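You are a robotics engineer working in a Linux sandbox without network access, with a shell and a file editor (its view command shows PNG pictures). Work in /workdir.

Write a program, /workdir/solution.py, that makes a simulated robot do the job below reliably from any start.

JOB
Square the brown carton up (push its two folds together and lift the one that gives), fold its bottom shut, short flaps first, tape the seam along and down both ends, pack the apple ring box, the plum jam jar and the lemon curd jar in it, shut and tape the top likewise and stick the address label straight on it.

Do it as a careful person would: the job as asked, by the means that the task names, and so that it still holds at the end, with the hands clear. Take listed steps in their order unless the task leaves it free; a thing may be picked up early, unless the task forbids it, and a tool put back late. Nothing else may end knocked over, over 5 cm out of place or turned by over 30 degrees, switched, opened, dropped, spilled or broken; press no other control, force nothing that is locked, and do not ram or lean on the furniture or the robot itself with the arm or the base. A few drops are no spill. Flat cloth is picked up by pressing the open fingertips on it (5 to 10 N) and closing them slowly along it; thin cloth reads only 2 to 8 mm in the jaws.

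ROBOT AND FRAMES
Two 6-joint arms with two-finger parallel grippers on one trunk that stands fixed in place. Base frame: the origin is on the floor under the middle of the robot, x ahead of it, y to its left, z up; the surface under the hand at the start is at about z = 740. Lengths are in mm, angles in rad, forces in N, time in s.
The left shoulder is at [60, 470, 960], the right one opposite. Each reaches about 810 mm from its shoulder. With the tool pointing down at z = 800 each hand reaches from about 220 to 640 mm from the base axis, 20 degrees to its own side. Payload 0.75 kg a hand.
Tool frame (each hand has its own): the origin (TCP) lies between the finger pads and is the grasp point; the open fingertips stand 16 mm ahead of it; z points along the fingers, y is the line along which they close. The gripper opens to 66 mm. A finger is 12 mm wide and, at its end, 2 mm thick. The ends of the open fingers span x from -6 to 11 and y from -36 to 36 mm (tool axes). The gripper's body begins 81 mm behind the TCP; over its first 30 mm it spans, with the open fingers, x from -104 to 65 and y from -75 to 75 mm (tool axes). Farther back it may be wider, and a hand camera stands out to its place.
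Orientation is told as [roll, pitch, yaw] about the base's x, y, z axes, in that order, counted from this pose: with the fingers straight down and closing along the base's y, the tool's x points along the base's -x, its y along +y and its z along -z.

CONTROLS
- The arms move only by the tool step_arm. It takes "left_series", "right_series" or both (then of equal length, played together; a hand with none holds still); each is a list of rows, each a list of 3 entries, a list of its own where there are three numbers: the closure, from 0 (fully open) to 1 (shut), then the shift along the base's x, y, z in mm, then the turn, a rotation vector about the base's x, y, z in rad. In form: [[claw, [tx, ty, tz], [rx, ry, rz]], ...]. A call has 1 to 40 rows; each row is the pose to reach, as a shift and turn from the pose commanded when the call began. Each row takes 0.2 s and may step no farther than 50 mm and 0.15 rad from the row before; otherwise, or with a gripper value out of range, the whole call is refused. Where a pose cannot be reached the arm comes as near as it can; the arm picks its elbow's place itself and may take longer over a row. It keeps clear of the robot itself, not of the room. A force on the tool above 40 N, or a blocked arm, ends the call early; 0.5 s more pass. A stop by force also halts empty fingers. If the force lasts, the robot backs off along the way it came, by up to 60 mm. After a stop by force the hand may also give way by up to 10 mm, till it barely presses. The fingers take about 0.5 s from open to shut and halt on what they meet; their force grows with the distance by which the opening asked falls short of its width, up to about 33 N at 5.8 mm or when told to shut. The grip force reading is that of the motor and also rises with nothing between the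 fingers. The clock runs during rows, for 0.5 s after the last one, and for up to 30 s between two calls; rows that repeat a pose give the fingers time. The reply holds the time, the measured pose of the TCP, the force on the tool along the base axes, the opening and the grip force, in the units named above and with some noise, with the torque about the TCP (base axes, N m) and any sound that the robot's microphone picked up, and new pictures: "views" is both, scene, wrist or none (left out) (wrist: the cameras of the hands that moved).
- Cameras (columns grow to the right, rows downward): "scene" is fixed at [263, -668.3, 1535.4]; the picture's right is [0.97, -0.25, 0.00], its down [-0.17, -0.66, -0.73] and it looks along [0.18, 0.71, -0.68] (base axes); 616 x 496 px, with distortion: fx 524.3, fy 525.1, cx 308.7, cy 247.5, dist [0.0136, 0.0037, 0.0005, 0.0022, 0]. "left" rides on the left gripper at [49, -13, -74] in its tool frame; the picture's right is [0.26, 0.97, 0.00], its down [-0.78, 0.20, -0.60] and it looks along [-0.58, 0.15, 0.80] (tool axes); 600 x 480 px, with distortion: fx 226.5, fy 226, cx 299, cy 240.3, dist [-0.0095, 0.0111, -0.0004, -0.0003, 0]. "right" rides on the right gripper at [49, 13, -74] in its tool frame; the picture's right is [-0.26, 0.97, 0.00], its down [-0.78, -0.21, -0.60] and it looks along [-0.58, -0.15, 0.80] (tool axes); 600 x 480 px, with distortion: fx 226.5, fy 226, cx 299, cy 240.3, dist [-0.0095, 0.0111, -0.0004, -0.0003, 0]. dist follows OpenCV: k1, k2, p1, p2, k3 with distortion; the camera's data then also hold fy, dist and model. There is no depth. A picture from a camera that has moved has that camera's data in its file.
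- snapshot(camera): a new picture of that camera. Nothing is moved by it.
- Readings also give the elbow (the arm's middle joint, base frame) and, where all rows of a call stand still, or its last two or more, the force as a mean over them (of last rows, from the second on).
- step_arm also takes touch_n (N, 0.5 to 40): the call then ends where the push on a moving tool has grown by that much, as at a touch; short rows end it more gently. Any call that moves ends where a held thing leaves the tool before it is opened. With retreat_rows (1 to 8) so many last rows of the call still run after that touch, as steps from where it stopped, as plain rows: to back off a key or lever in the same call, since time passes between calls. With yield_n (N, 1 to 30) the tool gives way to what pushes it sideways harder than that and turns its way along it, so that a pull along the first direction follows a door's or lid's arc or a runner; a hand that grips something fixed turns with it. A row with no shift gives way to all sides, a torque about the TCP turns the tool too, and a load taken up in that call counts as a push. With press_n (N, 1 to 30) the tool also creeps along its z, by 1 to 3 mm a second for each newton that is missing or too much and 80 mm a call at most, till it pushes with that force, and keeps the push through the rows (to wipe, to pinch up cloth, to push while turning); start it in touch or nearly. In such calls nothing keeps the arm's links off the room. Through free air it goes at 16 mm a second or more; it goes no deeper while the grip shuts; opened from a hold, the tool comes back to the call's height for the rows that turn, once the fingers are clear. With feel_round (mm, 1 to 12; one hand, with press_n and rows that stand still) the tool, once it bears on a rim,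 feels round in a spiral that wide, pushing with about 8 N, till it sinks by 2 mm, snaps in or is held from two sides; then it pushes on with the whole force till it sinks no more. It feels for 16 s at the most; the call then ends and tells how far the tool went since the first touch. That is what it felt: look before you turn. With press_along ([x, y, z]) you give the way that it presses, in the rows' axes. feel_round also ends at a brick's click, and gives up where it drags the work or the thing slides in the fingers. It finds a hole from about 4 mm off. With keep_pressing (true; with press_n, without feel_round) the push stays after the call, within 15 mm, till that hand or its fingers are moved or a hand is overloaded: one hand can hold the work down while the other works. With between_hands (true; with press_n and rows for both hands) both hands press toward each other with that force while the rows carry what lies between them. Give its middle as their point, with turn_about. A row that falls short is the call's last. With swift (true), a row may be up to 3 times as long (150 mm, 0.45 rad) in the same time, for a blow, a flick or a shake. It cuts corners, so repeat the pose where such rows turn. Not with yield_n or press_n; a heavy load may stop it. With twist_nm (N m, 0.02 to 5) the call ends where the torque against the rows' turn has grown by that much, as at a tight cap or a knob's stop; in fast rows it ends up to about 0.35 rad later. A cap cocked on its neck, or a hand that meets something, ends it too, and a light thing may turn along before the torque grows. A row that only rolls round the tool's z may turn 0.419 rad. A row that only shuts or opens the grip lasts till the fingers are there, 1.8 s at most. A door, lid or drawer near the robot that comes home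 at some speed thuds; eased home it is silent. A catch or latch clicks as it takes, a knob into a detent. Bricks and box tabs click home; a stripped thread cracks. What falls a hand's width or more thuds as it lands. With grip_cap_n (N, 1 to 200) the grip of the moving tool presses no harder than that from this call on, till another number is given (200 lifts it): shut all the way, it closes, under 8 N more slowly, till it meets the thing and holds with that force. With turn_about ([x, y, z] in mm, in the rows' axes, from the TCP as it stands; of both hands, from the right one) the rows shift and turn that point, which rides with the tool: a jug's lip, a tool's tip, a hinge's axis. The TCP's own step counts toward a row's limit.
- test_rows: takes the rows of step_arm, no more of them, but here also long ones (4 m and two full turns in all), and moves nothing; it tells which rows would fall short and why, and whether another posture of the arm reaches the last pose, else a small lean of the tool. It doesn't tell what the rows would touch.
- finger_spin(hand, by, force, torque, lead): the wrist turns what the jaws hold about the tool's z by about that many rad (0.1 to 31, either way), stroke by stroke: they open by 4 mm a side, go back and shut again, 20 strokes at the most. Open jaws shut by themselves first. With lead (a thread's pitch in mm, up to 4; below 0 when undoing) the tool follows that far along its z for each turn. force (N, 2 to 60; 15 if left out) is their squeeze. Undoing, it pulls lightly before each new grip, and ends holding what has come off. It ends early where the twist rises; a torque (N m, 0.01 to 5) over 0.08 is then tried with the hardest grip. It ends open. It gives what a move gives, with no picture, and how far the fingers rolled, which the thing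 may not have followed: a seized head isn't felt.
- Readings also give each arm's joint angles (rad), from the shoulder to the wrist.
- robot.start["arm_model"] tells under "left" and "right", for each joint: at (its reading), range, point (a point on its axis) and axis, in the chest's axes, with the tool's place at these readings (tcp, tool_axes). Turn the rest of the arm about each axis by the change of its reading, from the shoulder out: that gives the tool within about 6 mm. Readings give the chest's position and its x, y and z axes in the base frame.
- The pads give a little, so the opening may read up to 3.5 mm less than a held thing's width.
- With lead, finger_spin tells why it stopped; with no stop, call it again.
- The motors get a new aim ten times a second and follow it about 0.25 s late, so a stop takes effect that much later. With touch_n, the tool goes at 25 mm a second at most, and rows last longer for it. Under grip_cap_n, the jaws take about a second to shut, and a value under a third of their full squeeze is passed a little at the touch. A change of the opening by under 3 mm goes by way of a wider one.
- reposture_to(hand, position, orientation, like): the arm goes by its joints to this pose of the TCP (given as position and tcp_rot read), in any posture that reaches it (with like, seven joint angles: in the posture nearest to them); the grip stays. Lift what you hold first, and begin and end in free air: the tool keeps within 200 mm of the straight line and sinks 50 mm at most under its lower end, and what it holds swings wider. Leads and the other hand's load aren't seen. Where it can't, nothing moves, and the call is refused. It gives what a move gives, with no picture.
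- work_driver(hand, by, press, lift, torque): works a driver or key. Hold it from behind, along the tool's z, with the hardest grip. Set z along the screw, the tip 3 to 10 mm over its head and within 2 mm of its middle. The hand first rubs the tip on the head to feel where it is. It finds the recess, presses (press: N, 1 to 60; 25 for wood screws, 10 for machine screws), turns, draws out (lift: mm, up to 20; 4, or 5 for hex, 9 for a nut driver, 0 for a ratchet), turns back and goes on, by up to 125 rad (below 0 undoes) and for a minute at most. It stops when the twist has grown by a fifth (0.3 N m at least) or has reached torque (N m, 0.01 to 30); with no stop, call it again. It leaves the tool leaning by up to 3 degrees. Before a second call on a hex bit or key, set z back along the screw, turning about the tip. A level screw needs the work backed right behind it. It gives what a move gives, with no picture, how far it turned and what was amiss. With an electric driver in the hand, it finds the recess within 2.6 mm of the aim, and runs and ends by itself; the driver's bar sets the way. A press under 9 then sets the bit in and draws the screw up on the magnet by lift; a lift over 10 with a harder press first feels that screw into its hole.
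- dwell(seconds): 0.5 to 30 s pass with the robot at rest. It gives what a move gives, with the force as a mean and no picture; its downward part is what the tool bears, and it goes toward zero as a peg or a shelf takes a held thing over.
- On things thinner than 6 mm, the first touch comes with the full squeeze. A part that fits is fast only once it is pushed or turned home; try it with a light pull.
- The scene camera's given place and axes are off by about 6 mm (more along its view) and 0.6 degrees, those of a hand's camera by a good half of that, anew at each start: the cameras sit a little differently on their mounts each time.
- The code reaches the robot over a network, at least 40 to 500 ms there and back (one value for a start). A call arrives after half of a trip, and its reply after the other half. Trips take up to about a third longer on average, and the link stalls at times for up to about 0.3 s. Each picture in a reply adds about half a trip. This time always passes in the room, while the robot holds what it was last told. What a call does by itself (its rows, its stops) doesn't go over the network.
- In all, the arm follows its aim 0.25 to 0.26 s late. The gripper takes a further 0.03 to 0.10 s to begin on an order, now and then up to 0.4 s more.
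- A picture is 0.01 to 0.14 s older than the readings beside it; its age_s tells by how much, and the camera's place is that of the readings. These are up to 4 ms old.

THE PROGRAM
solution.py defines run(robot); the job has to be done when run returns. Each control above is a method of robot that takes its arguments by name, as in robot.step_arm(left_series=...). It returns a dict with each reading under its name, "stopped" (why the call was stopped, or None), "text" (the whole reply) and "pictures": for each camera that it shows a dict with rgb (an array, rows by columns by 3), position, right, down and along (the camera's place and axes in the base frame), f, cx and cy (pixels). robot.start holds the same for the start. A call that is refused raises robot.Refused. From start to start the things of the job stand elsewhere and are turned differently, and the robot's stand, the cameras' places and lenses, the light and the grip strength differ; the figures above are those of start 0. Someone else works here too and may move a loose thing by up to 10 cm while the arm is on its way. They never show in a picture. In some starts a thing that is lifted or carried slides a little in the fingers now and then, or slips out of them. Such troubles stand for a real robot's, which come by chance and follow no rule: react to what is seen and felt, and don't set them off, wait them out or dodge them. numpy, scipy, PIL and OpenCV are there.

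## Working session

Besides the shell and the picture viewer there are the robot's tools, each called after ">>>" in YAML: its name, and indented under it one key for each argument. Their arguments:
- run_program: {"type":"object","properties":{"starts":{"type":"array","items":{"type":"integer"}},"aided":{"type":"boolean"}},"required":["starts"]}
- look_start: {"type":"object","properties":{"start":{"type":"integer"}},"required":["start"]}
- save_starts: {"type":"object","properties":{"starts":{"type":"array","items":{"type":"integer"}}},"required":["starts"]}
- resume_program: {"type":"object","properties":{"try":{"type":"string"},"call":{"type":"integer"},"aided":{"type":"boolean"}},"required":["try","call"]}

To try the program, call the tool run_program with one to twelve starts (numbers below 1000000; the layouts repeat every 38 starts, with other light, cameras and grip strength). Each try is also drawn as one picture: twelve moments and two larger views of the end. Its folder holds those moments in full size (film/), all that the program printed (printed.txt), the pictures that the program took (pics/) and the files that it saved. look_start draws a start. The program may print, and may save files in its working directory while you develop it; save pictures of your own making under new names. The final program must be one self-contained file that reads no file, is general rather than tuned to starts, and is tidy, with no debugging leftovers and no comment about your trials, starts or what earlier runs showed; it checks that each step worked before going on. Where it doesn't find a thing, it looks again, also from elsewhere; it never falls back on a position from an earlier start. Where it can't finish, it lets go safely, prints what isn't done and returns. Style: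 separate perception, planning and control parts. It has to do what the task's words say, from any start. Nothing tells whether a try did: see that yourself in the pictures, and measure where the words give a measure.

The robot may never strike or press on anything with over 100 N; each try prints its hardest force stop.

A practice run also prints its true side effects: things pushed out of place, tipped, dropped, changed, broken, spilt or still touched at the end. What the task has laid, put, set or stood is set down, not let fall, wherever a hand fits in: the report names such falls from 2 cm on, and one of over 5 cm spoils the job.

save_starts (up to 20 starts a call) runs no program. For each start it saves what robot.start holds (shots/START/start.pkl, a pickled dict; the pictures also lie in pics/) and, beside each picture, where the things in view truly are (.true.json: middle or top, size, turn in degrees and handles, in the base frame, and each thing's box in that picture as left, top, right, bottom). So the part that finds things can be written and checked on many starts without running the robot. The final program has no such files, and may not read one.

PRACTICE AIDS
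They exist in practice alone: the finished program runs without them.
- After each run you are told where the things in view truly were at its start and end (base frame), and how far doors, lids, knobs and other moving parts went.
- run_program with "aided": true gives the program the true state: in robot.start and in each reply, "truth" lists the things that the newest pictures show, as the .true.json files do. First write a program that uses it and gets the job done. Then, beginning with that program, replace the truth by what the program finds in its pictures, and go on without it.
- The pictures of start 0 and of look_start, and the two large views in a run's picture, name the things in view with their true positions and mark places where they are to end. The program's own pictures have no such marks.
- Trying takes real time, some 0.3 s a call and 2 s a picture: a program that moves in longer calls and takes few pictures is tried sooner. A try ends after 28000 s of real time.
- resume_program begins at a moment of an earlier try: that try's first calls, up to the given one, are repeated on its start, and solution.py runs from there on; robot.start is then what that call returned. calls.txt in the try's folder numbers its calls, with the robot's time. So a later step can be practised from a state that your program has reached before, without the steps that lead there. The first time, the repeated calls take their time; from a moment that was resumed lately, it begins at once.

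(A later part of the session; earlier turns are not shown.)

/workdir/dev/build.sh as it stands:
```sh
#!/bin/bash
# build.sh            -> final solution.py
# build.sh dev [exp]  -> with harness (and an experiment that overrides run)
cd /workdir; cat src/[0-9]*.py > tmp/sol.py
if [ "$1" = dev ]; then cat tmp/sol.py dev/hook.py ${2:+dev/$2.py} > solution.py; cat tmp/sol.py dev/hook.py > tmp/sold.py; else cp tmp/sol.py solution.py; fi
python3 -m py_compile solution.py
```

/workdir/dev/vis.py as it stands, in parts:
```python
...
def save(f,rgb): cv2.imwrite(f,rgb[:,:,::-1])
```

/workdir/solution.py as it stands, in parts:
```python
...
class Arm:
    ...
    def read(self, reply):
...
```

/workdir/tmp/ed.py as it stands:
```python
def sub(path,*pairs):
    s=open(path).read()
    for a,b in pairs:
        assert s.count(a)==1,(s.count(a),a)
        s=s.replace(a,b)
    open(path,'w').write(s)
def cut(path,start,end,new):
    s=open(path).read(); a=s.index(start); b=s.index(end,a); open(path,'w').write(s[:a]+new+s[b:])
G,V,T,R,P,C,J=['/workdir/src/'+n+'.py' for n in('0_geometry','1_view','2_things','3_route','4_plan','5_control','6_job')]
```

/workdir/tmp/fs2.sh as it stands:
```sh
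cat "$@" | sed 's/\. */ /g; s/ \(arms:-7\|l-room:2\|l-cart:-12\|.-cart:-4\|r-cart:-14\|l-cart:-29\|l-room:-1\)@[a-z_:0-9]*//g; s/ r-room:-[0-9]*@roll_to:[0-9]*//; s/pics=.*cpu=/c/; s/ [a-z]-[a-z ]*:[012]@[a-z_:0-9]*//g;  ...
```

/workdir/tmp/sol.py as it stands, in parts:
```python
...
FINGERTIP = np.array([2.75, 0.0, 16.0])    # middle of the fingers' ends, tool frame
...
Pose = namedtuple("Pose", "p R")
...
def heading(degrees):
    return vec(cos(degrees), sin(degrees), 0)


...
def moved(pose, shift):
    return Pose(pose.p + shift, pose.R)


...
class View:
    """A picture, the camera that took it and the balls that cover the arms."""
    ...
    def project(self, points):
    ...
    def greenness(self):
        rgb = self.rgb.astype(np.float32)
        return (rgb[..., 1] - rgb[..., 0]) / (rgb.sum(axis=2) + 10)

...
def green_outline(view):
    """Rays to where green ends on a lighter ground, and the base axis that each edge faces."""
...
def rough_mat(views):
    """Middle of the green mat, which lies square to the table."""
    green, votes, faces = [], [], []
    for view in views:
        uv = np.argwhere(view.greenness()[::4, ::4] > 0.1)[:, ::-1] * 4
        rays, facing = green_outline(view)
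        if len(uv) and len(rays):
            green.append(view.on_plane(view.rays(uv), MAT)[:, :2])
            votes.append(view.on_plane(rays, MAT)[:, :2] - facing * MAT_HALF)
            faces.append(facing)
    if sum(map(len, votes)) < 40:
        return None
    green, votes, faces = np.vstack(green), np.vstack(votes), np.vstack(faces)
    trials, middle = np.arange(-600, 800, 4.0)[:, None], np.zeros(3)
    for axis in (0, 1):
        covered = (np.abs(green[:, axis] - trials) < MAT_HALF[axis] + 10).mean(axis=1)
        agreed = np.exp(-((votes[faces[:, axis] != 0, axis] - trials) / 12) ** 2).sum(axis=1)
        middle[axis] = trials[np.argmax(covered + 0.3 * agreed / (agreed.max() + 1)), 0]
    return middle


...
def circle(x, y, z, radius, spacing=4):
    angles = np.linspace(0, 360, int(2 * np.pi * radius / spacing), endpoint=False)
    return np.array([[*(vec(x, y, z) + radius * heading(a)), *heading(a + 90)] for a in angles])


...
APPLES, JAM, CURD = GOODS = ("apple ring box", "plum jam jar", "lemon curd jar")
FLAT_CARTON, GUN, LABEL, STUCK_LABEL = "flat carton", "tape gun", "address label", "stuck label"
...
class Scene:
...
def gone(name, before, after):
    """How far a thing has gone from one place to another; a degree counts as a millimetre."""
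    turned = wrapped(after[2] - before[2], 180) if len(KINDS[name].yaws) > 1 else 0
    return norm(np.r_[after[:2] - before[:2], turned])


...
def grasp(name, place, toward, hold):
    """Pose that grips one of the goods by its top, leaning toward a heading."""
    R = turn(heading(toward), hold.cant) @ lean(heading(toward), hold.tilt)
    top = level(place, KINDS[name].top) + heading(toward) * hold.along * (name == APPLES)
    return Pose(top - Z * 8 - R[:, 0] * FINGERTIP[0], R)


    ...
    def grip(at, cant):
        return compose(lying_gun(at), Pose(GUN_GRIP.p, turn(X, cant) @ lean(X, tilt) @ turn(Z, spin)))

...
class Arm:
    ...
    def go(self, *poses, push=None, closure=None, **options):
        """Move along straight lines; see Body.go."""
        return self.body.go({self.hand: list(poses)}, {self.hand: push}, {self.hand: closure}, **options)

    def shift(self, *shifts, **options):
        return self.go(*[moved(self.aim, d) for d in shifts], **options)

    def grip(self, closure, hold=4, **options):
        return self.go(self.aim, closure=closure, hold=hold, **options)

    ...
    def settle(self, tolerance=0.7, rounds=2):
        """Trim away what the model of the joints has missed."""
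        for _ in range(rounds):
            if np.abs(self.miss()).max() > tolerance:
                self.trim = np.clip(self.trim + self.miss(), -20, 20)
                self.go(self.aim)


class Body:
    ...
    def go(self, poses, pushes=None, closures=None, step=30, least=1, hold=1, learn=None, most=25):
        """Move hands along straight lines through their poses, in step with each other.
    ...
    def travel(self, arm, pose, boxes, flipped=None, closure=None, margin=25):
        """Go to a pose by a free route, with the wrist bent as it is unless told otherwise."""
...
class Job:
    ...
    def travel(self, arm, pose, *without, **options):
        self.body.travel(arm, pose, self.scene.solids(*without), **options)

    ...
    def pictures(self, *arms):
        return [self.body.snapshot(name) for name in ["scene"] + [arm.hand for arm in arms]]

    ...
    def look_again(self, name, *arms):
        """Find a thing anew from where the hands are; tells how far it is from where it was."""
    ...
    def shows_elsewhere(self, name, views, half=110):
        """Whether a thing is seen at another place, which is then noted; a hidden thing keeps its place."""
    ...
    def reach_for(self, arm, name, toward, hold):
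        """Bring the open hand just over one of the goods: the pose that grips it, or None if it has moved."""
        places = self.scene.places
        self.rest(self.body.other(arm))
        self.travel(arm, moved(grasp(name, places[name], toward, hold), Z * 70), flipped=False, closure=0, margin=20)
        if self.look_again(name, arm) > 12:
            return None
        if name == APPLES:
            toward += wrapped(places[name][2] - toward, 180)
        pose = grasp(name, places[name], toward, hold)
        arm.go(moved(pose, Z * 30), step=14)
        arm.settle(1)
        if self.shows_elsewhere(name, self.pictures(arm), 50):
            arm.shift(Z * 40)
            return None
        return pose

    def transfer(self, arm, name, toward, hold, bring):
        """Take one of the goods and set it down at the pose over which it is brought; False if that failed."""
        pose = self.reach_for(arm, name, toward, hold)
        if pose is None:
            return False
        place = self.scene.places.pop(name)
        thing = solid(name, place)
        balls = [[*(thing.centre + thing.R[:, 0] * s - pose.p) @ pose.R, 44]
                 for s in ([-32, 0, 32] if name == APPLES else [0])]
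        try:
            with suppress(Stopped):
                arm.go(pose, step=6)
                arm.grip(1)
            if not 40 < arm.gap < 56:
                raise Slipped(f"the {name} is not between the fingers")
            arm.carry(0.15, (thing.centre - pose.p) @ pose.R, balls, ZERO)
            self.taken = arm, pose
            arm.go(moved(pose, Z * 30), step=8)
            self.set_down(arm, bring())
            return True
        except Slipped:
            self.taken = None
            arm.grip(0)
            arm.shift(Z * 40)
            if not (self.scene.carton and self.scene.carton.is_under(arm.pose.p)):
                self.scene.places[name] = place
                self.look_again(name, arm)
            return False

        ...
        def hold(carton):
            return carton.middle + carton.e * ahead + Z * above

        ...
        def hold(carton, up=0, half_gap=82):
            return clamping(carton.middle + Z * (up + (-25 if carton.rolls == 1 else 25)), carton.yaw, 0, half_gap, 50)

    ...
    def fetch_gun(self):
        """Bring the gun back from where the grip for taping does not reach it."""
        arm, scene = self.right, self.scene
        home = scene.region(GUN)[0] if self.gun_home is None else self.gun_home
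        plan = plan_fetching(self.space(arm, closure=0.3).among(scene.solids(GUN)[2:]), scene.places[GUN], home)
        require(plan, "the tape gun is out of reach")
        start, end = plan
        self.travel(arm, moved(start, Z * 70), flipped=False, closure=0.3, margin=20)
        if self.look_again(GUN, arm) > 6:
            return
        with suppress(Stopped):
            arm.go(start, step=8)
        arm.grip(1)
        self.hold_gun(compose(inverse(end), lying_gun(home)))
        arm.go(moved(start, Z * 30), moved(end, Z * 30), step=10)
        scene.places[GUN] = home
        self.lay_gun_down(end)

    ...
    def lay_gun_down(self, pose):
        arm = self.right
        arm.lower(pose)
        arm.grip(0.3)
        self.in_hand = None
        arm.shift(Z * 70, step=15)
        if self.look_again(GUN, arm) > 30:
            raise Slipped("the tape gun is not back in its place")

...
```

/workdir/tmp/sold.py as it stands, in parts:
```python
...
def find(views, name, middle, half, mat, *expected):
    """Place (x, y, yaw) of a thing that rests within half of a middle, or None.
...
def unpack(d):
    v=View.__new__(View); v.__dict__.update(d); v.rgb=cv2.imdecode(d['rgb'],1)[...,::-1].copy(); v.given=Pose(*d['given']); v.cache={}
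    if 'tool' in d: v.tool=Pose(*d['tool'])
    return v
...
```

```bash
cd /workdir; sed -n '/^class View/,/^def rough_mat/p' src/1_view.py | grep -v '^$' | sed -n '1,30p;/def greenness/,/return/p;/^def green_outline/,$p'; cat runs/084_start188/pics/$(ls runs/084_start188/pics | grep left.json | head -1) | tr -d ' \n' | cut -c1-400; ls runs/084_start188/pics/*.png | xargs -n1 basename | tr '\n' ' '
```

```text
class View:
    """A picture, the camera that took it and the balls that cover the arms."""
    def __init__(self, name, picture, blockers, arm=None):
        self.name, self.rgb, self.blockers = name, np.asarray(picture["rgb"]), blockers
        self.K = np.array([[picture["f"], 0, picture["cx"]],
                           [0, picture.get("fy", picture["f"]), picture["cy"]], [0, 0, 1]])
        self.distortion = np.array(picture.get("dist", np.zeros(5)), float)
        u, _, vt = np.linalg.svd(np.column_stack([picture[k] for k in ("right", "down", "along")]))
        self.p, self.R = self.given = Pose(np.array(picture["position"], float), u @ vt)
        if arm:
            p, R = arm.read_pose
            self.q, self.given = arm.q, Pose((self.p - p) @ R, R.T @ self.R)
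    def corrected(self, errors):
        """Place the camera, given the errors of its mount and, before them, of its arm."""
        p, R = self.given.p + errors[-6:-3], spin(errors[-3:]) @ self.given.R
        if self.name in HANDS:
            self.tool = Chain(self.name, errors[:6], errors[6:9]).pose(self.q)
            p, R = self.tool.p + self.tool.R @ p, self.tool.R @ R
        self.p, self.R = p, R
        return self
    def project(self, points):
        local = (points - self.p) @ self.R
        depth = np.maximum(local[..., 2], 1e-3)
        x, y = local[..., 0] / depth, local[..., 1] / depth
        r2 = np.minimum(x * x + y * y, 4)
        k1, k2, p1, p2, k3 = self.distortion
        gain = 1 + r2 * (k1 + r2 * (k2 + r2 * k3))
        u = x * gain + 2 * p1 * x * y + p2 * (r2 + 2 * x * x)
        v = y * gain + 2 * p2 * x * y + p1 * (r2 + 2 * y * y)
        return np.stack([self.K[0, 0] * u + self.K[0, 2], self.K[1, 1] * v + self.K[1, 2]], axis=-1)
    def greenness(self):
        rgb = self.rgb.astype(np.float32)
        return (rgb[..., 1] - rgb[..., 0]) / (rgb.sum(axis=2) + 10)
def green_outline(view):
    """Rays to where green ends on a lighter ground, and the base axis that each edge faces."""
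    green = cv2.GaussianBlur(view.greenness(), (0, 0), 1.5)
    mask = cv2.morphologyEx(np.uint8(green > 0.05), cv2.MORPH_OPEN, np.ones((4, 4)))
    uv = np.argwhere(mask > cv2.erode(mask, np.ones((3, 3))))[::3, ::-1].astype(float)
    uv = np.vstack([uv, [[0.0, 0.0]]])
    out = -np.stack([sample(g, uv) for g in np.gradient(green)[::-1]], axis=1)
    out *= 3 / (np.linalg.norm(out, axis=1, keepdims=True) + 1e-9)
    light = view.rgb.mean(axis=2)
    rays = view.rays(uv)
    points = view.on_plane(rays, MAT)
    along = (view.on_plane(view.rays(uv + out[:, ::-1] * (1, -1)), MAT) - points)[:, :2]
    facing = along[:, ::-1] * (1, -1) / (np.linalg.norm(along, axis=1, keepdims=True) + 1e-9)
    facing *= np.sign(((view.on_plane(view.rays(uv + out), MAT) - points)[:, :2] * facing)
                      .sum(axis=1, keepdims=True))
    good = (view.inside(uv, 5) & (sample(green, uv - out) > 0.06) & (sample(green, uv + out) < -0.02)
            & (sample(light, uv + out) > sample(light, uv - out)) & (np.abs(facing).max(axis=1) > 0.95))
    return rays[good], np.round(facing[good])
def rough_mat(views):
{"position":[256.3,165.8,1166.9],"right":[-0.2546,0.967,0.0136],"down":[0.7825,0.1978,0.5904],"along":[0.5682,0.161,-0.807],"f":226.5,"cx":299.0,"cy":240.3,"fy":226.0,"dist":[-0.0095,0.0111,-0.0004,-0.0003,0],"model":"radial","age_s":0.117}
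000_left.png 000_right.png 000_scene.png 001_scene.png 007_left.png 010_left.png 012_left.png 016_left.png 019_left.png 021_left.png 024_left.png 028_right.png 033_right.png 036_right.png 039_right.png 043_right.png 046_right.png 048_right.png 051_scene.png 052_left.png 053_right.png 056_left.png 058_left.png 061_left.png 063_left.png 065_left.png 069_right.png 072_right.png 076_right.png 078_right.png 081_right.png 083_scene.png 084_left.png 085_right.png 086_scene.png 087_left.png 088_right.png 
```

```bash
cd /workdir/tmp; cat > t.py <<'EOF'
from sol import *
import json,glob,sys
from PIL import Image
def load(f):
    d=json.load(open(f[:-3]+'json')); d['rgb']=np.array(Image.open(f).convert('RGB')); return View('scene',d,np.zeros((0,4)))
if __name__=='__main__':
  for run in '082','084':
    fs=sorted(glob.glob(f'../runs/{run}_start188/pics/*.png'))[3:21]; V=[load(f) for f in fs]
    print(run,rough_mat(V[:1]),rough_mat(V),[(f[-13:-4].strip('/')[:5],None if (m:=rough_mat([v])) is None else (int(m[0]),int(m[1]))) for f,v in zip(fs,V)])
  ims=[]
  for v in [V[i] for i in (0,1,3,5,9,11)]:
    im=v.rgb.copy(); im[v.greenness()>.1]=(0,255,0); r,fa=green_outline(v)
    for u,k in zip(v.project(v.p+r*100),fa): cv2.circle(im,tuple(map(int,u)),2,(255,0,0) if k[0]>0 else (0,0,255) if k[0]<0 else (255,255,0),-1)
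    ims.append(cv2.resize(im,(420,336)))
  Image.fromarray(np.vstack([np.hstack(ims[:3]),np.hstack(ims[3:])])).save('a.png')
EOF
python3 t.py; grep -n "def on_plane" -A4 ../src/1_view.py
```

```text
082 [ 492. -164.    0.] [ 496. -148.    0.] [('001_s', (492, -164)), ('007_l', (492, -144)), ('011_l', (728, -148)), ('013_l', (504, -164)), ('017_l', (736, -164)), ('020_l', (524, -200)), ('022_l', (720, -148)), ('025_l', (656, -144)), ('029_r', (684, -148)), ('034_r', (708, -288)), ('037_r', (688, -148)), ('040_r', (720, -132)), ('044_r', (724, -144)), ('047_r', (752, -160)), ('049_r', (452, -132)), ('052_s', (492, -164)), ('053_l', (552, -188)), ('054_r', (668, -172))]
084 [ 492. -164.    0.] [ 724. -148.    0.] [('001_s', (492, -164)), ('007_l', (492, -144)), ('010_l', (728, -148)), ('012_l', (736, -164)), ('016_l', (736, -164)), ('019_l', (532, -196)), ('021_l', (720, -148)), ('024_l', (724, -144)), ('028_r', (684, -148)), ('033_r', (708, -288)), ('036_r', (688, -148)), ('039_r', (720, -132)), ('043_r', (724, -144)), ('046_r', (752, -160)), ('048_r', (456, -132)), ('051_s', (492, -164)), ('052_l', (552, -188)), ('053_r', (668, -172))]
50:    def on_plane(self, rays, z):
51-        d = rays @ self.R.T
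52-        return self.p + d * ((z - self.p[2]) / np.minimum(d[:, 2], -1e-3))[:, None]
53-
54-    def inside(self, uv, border=2):Traceback (most recent call last):
  File "/workdir/tmp/t.py", line 13, in <module>
    for u,k in zip(v.project(v.p+r*100),fa): cv2.circle(im,tuple(map(int,u)),2,(255,0,0) if k[0]>0 else (0,0,255) if k[0]<0 else (255,255,0),-1)
                                             ~~~~~~~~~~^^^^^^^^^^^^^^^^^^^^^^^^^^^^^^^^^^^^^^^^^^^^^^^^^^^^^^^^^^^^^^^^^^^^^^^^^^^^^^^^^^^^^^^^^
cv2.error: OpenCV(4.12.0) :-1: error: (-5:Bad argument) in function 'circle'
> Overload resolution failed:
>  - Can't parse 'center'. Sequence item with index 1 has a wrong type
>  - Can't parse 'center'. Sequence item with index 1 has a wrong type
```

View /workdir/tmp/a.png

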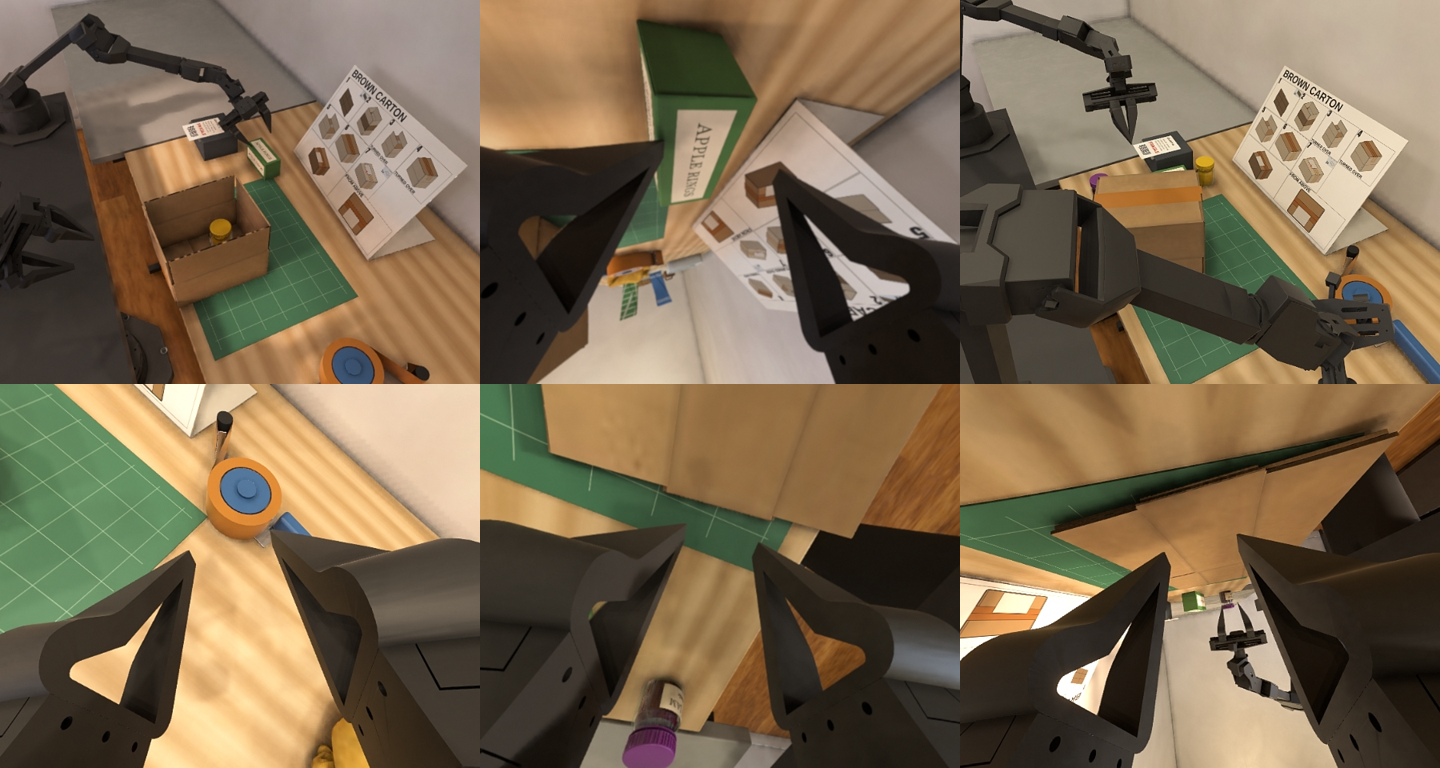

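```bash
cd /workdir/tmp; cat > t2.py <<'EOF'
import sold as S, pickle
from sold import *
from PIL import Image
def items(f):
    with open(f,'rb') as h:
        while 1:
            try: yield pickle.load(h)
            except EOFError: return
if __name__=='__main__':
  bm,ft=S.best_match,S.fit
  def b(*a): r=bm(*a); print('  match',r); return r
  def f(*a): r=ft(*a); print('  fit',r); return r
  S.best_match,S.fit=b,f; ims=[]
  for it in items('../data/084/192/views.pkl'):
    if it[0]=='find' and it[1] in(43,74,112) and it[5][1]<30:
        V=[unpack(d) for d in it[2]]; print(it[1],S.find(V,it[4],*it[5])); ims.append([cv2.resize(v.rgb,(400,320)) for v in V])
  Image.fromarray(np.hstack([np.vstack(i) for i in ims])).save('a.png')
EOF
python3 t2.py; sed -n '/^def from_above/,/^def find(/p' ../src/2_things.py | grep -v '^$' | sed -n '1,45p'
```

```text
  match (array([ 527.3, -547.4,   12. ]), np.float64(0.7738952563157424))
  fit Fit(x=array([ 525.6, -548.2,   11.9]), share=np.float64(0.7716049382716049), count=125)
  fit Fit(x=array([ 525.6, -548.2,   11.9]), share=np.float64(0.7701863354037267), count=124)
  fit Fit(x=array([ 523.1, -542.2,    1.4]), share=np.float64(0.4816753926701571), count=92)
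  fit Fit(x=array([ 529.7, -554.3,   23.7]), share=np.float64(0.6503496503496503), count=93)
43 [ 525.6 -548.2   11.9]
  match (array([ 527.5, -552.4,    6. ]), np.float64(0.4341520847702922))
74 None
  match (array([ 527.3, -553.4,    6. ]), np.float64(0.42058601013684005))
112 None
def from_above(views, z, middle, half, grain):
    """The tints on a level square, as a mean over the views, and the points that they belong to."""
    steps = np.arange(-half, half + 1, grain)
    points = level(middle, z) + steps[:, None, None] * X + steps[None, :, None] * Y
    sums, weights = {}, 0
    for view in views:
        uv = np.float32(view.project(points))
        weight = view.sees(points) * (view.K[0, 0] / np.linalg.norm(points - view.p, axis=2)
                                      * np.clip(unit_rows(view.p - points)[..., 2], 0, 1) ** 2)
        weights = weights + weight
        for name, image in tints(view).items():
            sums[name] = sums.get(name, 0) + weight * cv2.remap(image, uv, None, cv2.INTER_LINEAR)
    return {name: total / (weights + 0.01) for name, total in sums.items()}, weights > 0, points
def best_match(layers, patches, yaws, points):
    """Place (x, y, yaw) and score of the best match of coloured patches to a view from above."""
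    grain = points[1, 0, 0] - points[0, 0, 0]
    reach = max(np.hypot(abs(x) + length / 2, abs(y) + width / 2) for _, _, x, y, length, width in patches)
    steps = np.arange(-int(reach / grain), int(reach / grain) + 1) * grain
    best = (None, -1)
    for yaw in yaws:
        u, v = (steps[:, None] * d[0] + steps[None, :] * d[1] for d in (heading(yaw), heading(yaw + 90)))
        score = 0
        for colour, weight, x, y, length, width in patches:
            kernel = (np.clip((length / 2 - abs(u - x)) / grain + 0.5, 0, 1)
                      * np.clip((width / 2 - abs(v - y)) / grain + 0.5, 0, 1))
            score = score + cv2.filter2D(layers[colour], -1, kernel * weight / kernel.sum(),
                                         borderType=cv2.BORDER_CONSTANT)
        at = np.unravel_index(score.argmax(), score.shape)
        best = max(best, (np.r_[points[at][:2], yaw], score[at]), key=lambda option: option[1])
    return best
def shades(rgb):
    """Colours on a scale on which a change of hue counts more than one of light."""
    logs = np.log(np.float32(rgb) + 12)
    light = logs.mean(axis=-1, keepdims=True)
    return 2 * logs - 1.3 * light
def slide(views, lines, panels, x, span, yaw_span):
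    """The place (x, y, yaw) near x at which a model's edges lie best on the pictures' edges."""
    steps = np.linspace(-span, span, 21)
    turns = np.linspace(-yaw_span, yaw_span, 11) if yaw_span else [0]
    shifts = (steps[:, None, None] * X + steps[None, :, None] * Y).reshape(-1, 1, 3)
    pivot, scores = level(x, 0), np.zeros((len(turns), len(shifts)))
    for view in views:
        shown = lines[view.sees(lines[:, :3], panels)]
        if len(shown) < 5:
            continue
```

View /workdir/tmp/a.png

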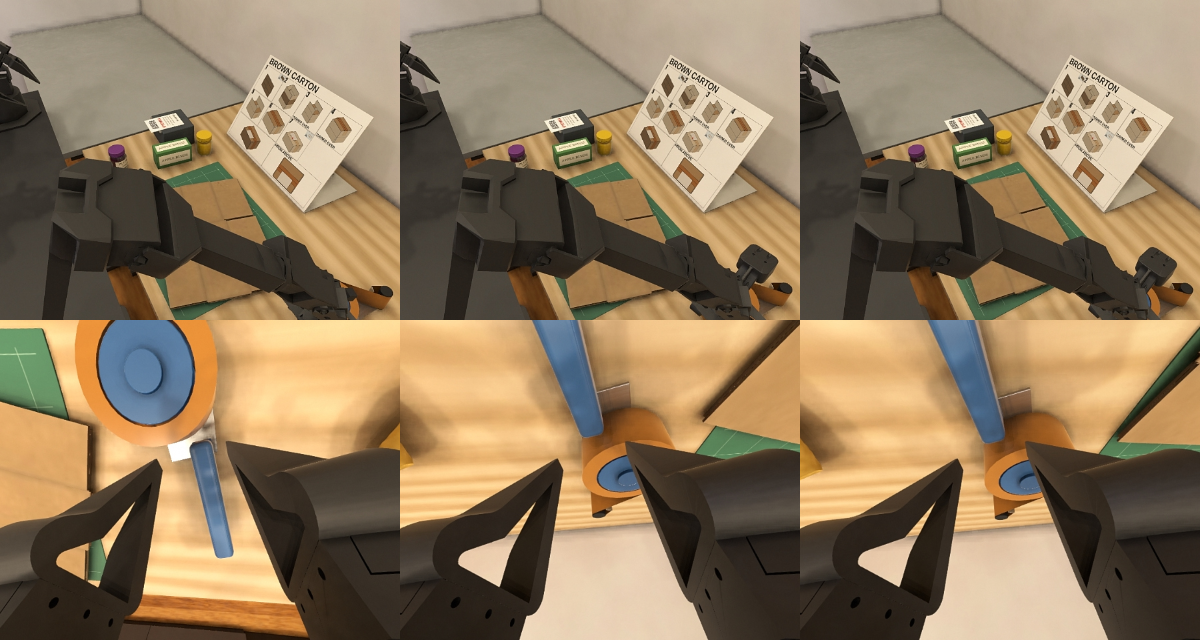

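```bash
cd /workdir/tmp; cat > e88.py <<'EOF'
from ed import *
sub(V,('''    """Middle of the green mat, which lies square to the table."""''','''    """Middle of the green mat, which lies square to the table and within the arms' reach."""'''),
('''    trials, middle = np.arange(-600, 800, 4.0)[:, None], np.zeros(3)
    for axis in (0, 1):
''','''    middle = np.zeros(3)
    for axis, limits in enumerate([(280, 620), (-500, 500)]):
        trials = np.arange(*limits, 4.0)[:, None]
'''),('covered + 0.3 * agreed','covered + 0.2 * agreed'))
sub(P,('''    return Pose(top - Z * 8 - R[:, 0] * FINGERTIP[0], R)
''','''    across = heading(toward + 90)
    return Pose(top - Z * 8 - R[:, 0] * FINGERTIP[0] - across * (across @ R[:, 2]) * FINGERTIP[2], R)
'''))
sub(J,('''        arm.go(moved(pose, Z * 30), step=14)
        arm.settle(1)
''','''        arm.go(moved(pose, Z * (30 + 0.5 * abs(hold.cant))), step=14)
        arm.settle(1)
'''),
('if not 40 < arm.gap < 56:','if not 40 < arm.gap < (63 if name == APPLES else 56):'),
('''            arm.go(moved(pose, Z * 30), step=8)
            self.set_down''','''            with suppress(Stopped):
                arm.go(moved(pose, Z * 30), step=8)
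            self.set_down'''),
('''            arm.grip(0)
            arm.shift(Z * 40)
''','''            with suppress(Stopped):
                arm.grip(0)
                arm.shift(Z * 40)
'''),
('''        self.travel(arm, moved(start, Z * 70), flipped=False, closure=0.3, margin=20)
        if self.look_again(GUN, arm) > 6:
''','''        self.travel(arm, moved(start, Z * 70), flipped=False, closure=0.2, margin=20)
        if self.shows_elsewhere(GUN, self.pictures(arm)):
'''),
('''        if self.look_again(GUN, arm) > 30:
''','''        place = self.scene.places[GUN]
        self.look_again(GUN, arm)
        if gone(GUN, place, self.scene.places[GUN]) > 30:
'''))
EOF
python3 e88.py; cd ..; grep -n "^class .*(Trouble\|^class Trouble\|^class .*(Stopped" src/*.py; dev/build.sh dev x3; (N=1 python3 dev/sim2.py 35 34 > tmp/a.txt 2>&1 & (cd tmp; cat > t3.py <<'EOF'
from t import *
for d in sorted(glob.glob('../runs/08[24]_start*')):
    fs=sorted(glob.glob(d+'/pics/*.png'))[3:21]; V=[load(f) for f in fs]; print(d[-3:],rough_mat(V[:1])[:2],rough_mat(V)[:2],end='; ')
print()
for n in range(38): print(rough_mat([load(glob.glob(f'../shots/{n}/pics/*scene.png')[0])])[:2].astype(int),end='')
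EOF
python3 t3.py); wait); echo; W=400 sh tmp/fs2.sh tmp/a.txt
```

```text
src/0_geometry.py:19:class Trouble(Exception):
src/0_geometry.py:23:class Unreachable(Trouble):
src/0_geometry.py:27:class Stopped(Trouble):
src/0_geometry.py:31:class Slipped(Trouble):
182 [ 440. -244.] [ 440. -244.]; 183 [ 484. -196.] [ 488. -192.]; 184 [ 496. -196.] [ 492. -204.]; 185 [ 448. -264.] [ 452. -252.]; 186 [ 488. -148.] [ 492. -144.]; 187 [ 492. -136.] [ 496. -148.]; 188 [ 492. -164.] [ 496. -148.]; 189 [ 428. -188.] [ 444. -200.]; 190 [ 456. -128.] [ 456. -148.]; 191 [ 392. -152.] [ 392. -156.]; 192 [ 432. -204.] [ 440. -192.]; 193 [ 444. -200.] [ 444. -192.]; 187 [ 492. -136.] [ 496. -148.]; 188 [ 492. -164.] [ 496. -148.]; 192 [ 432. -204.] [ 444. -192.]; 
[ 448 -136][ 384 -180][ 432 -200][ 440 -224][ 432 -200][ 432 -100][ 396 -252][ 452 -296][ 440 -200][ 428 -152][440 -92][ 432 -200][ 484 -256][ 436 -192][ 380 -144][ 476 -248][ 488 -248][ 452 -200][ 500 -188][ 444 -204][ 384 -208][ 456 -156][ 476 -148][ 544 -288][380 -80][ 500 -152][ 400 -192][444 -84][ 428 -192][ 428 -208][ 440 -248][ 492 -200][ 460 -224][ 444 -232][ 504 -152][ 484 -152][ 492 -148][ 444 -212]
low True low True low True 35 ok t=1118 c18 r-plat:-4@travel l-lemon:-2@leave_walls flat[482 -177 -83]>[380 -154 -83] lemo[453 112 10]>[327 54 0]l0 plum[412 213 -84]>[327 54 0]l0 appl[656 109 -88]>[327 66 -90]l12
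low True low True low True 34 ok t=1116 c17 r-plat:-4@travel flat[446 -151 -76]>[440 -94 -76] lemo[324 212 -67]>[347 54 0]l0 plum[429 223 39]>[347 54 0]l0 appl[631 118 -1]>[347 66 -90]l6
```

```bash
cd /workdir; python3 - <<'EOF'
from PIL import Image
ss=[182,183,184,185,186,189,190,191,193]
im=Image.new('RGB',(1260,1020))
import glob
for i,s in enumerate(ss):
    f=sorted(glob.glob(f'runs/082_start{s}/pics/*right.png'))[-1]
    im.paste(Image.open(f).convert('RGB').crop((90,0,510,340)),(420*(i%3),340*(i//3)))
im.save('tmp/a.png')
EOF
awk 'NR>36 && NR<215 {printf "%s", substr($4,1,2)=="st"?"m":substr($4,1,2)=="sn"?"P":"D"}' runs/082_start192/calls.txt
```

```text
PPPmmPPPmmPPPmmmmmmmmmmPPPmmPPPmmPPPmmPPPmmmmmmmmmmmmmmPPPmPPPmmmmmmmmmPPPmmPPPmmPPPmmmmmmmmmmmmmPPPmPPPmmmmmmmmmPPPmmPPPmmPPPmmmmmmmmmmmmmmmmmmmmmmmPPPmDmmDmPPPmmmmmmmmmmmmmmPPP
```

View /workdir/tmp/a.png

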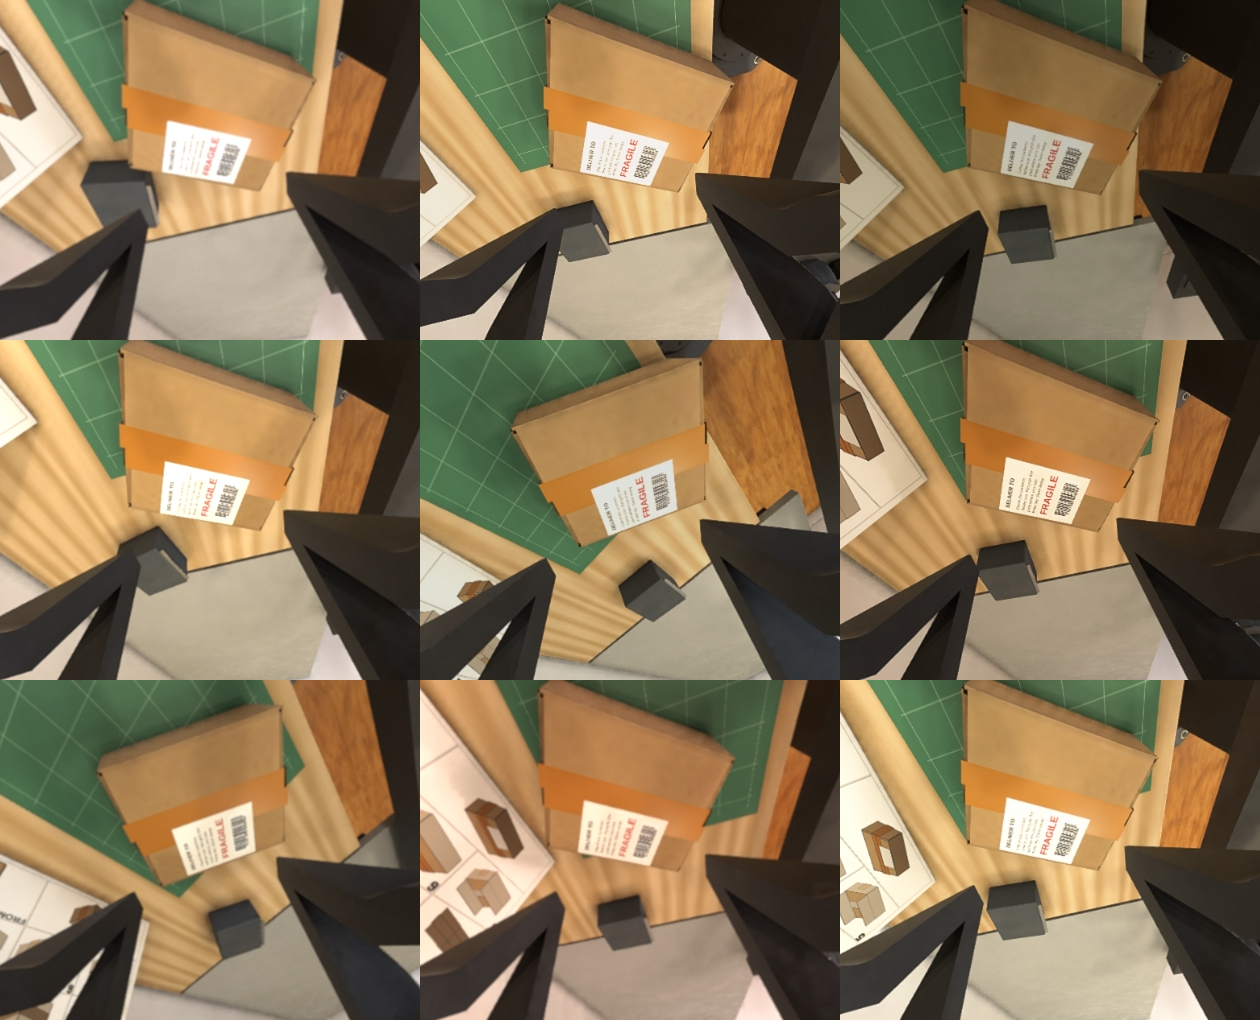

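```bash
cd /workdir && dev/build.sh && wc -l solution.py && python3 -c "import ast;ast.parse(open('solution.py').read())" && grep -n "truth\|open(" solution.py | head; rm -rf tmp/src_085; cp -r src tmp/src_085; diff -r tmp/src_082 src | head -300
```

```text
2623 solution.py
diff -r tmp/src_082/1_view.py src/1_view.py
149c149
<     """Middle of the green mat, which lies square to the table."""
---
>     """Middle of the green mat, which lies square to the table and within the arms' reach."""
161,162c161,163
<     trials, middle = np.arange(-600, 800, 4.0)[:, None], np.zeros(3)
<     for axis in (0, 1):
---
>     middle = np.zeros(3)
>     for axis, limits in enumerate([(280, 620), (-500, 500)]):
>         trials = np.arange(*limits, 4.0)[:, None]
165c166
<         middle[axis] = trials[np.argmax(covered + 0.3 * agreed / (agreed.max() + 1)), 0]
---
>         middle[axis] = trials[np.argmax(covered + 0.2 * agreed / (agreed.max() + 1)), 0]
diff -r tmp/src_082/4_plan.py src/4_plan.py
193,195c193,198
< def squeezing(crease, u, opened, rocked, tilts):
<     """Poses at the folds, and the line between them, for a carton that rocks on a crease."""
<     left = crease + 210 * (-u * cos(rocked) + Z * sin(rocked))
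---
> def squeezing(crease, u, opened, rocked, tilts, below):
>     """Poses at the folds, the left one some way below its own, and the line between them.
> 
>     The carton is opened by one angle and rocked on a crease by another.
>     """
>     left = crease + (210 - below) * (-u * cos(rocked) + Z * sin(rocked))
249c252,253
<     return Pose(top - Z * 8 - R[:, 0] * FINGERTIP[0], R)
---
>     across = heading(toward + 90)
>     return Pose(top - Z * 8 - R[:, 0] * FINGERTIP[0] - across * (across @ R[:, 2]) * FINGERTIP[2], R)
399a404,416
> 
> 
> def plan_fetching(space, place, home):
>     """Poses that take the gun by its handle, with any grip that reaches it, and lay it down at home; or None."""
>     def grip(at, cant):
>         return compose(lying_gun(at), Pose(GUN_GRIP.p, turn(X, cant) @ lean(X, tilt) @ turn(Z, spin)))
> 
>     for cant, tilt, spin in itertools.product((0, 8, -8, 15, -15, 22, -22), (45, 20, 0, -20, -40), (180, 0)):
>         start, end = grip(place, cant), grip(home, 0)
>         if space.allows([moved(pose, Z * up) for pose, up in (
>                 (start, 70), (start, 0), (start, 30), (end, 30), (end, 0), (end, 70))], 0):
>             return start, end
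>     return None
diff -r tmp/src_082/6_job.py src/6_job.py
181c181
<         arm.go(moved(pose, Z * 30), step=14)
---
>         arm.go(moved(pose, Z * (30 + 0.5 * abs(hold.cant))), step=14)
201c201
<             if not 40 < arm.gap < 56:
---
>             if not 40 < arm.gap < (63 if name == APPLES else 56):
205c205,206
<             arm.go(moved(pose, Z * 30), step=8)
---
>             with suppress(Stopped):
>                 arm.go(moved(pose, Z * 30), step=8)
210,211c211,213
<             arm.grip(0)
<             arm.shift(Z * 40)
---
>             with suppress(Stopped):
>                 arm.grip(0)
>                 arm.shift(Z * 40)
357,358c359,360
<         def squeeze(crease, u, opened, rocked, force, *tilts):
<             *poses, line = squeezing(crease, u, opened, rocked, tilts)
---
>         def squeeze(crease, u, opened, rocked, force, *tilts, below=0):
>             *poses, line = squeezing(crease, u, opened, rocked, tilts, below)
385c387
<         for at, along in (crease + Z * 20, u), (goal + Z * 20, -Y), (goal, -Y):
---
>         for at, along in (crease + Z * 28, u), (goal + Z * 28, -Y), (goal, -Y):
387,388c389,390
<         for stage in (125, 68, 3, 60, 52), (110, 75, 2, 60, 55), (100, 78, 0, 60, 55):
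<             squeeze(goal, -Y, *stage)
---
>         for *stage, below in (131, 68, 4, 60, 50, 4), (114, 76, 2, 60, 55, 16), (100, 78, 0, 60, 55, 24):
>             squeeze(goal, -Y, *stage, below=below)
683c685,688
<         for attempt in range(5):
---
>         for attempt in range(6):
>             if trace(arm.chain, [moved(grip(), Z * 70), grip()], False) is None:
>                 self.fetch_gun()
>                 continue
691a697,714
>     def fetch_gun(self):
>         """Bring the gun back from where the grip for taping does not reach it."""
>         arm, scene = self.right, self.scene
>         home = scene.region(GUN)[0] if self.gun_home is None else self.gun_home
>         plan = plan_fetching(self.space(arm, closure=0.3).among(scene.solids(GUN)[2:]), scene.places[GUN], home)
>         require(plan, "the tape gun is out of reach")
>         start, end = plan
>         self.travel(arm, moved(start, Z * 70), flipped=False, closure=0.2, margin=20)
>         if self.shows_elsewhere(GUN, self.pictures(arm)):
>             return
>         with suppress(Stopped):
>             arm.go(start, step=8)
>         arm.grip(1)
>         self.hold_gun(compose(inverse(end), lying_gun(home)))
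>         arm.go(moved(start, Z * 30), moved(end, Z * 30), step=10)
>         scene.places[GUN] = home
>         self.lay_gun_down(end)
> 
734a758,761
>         self.lay_gun_down(pose)
> 
>     def lay_gun_down(self, pose):
>         arm = self.right
739c766,768
<         if self.look_again(GUN, arm) > 30:
---
>         place = self.scene.places[GUN]
>         self.look_again(GUN, arm)
>         if gone(GUN, place, self.scene.places[GUN]) > 30:
```

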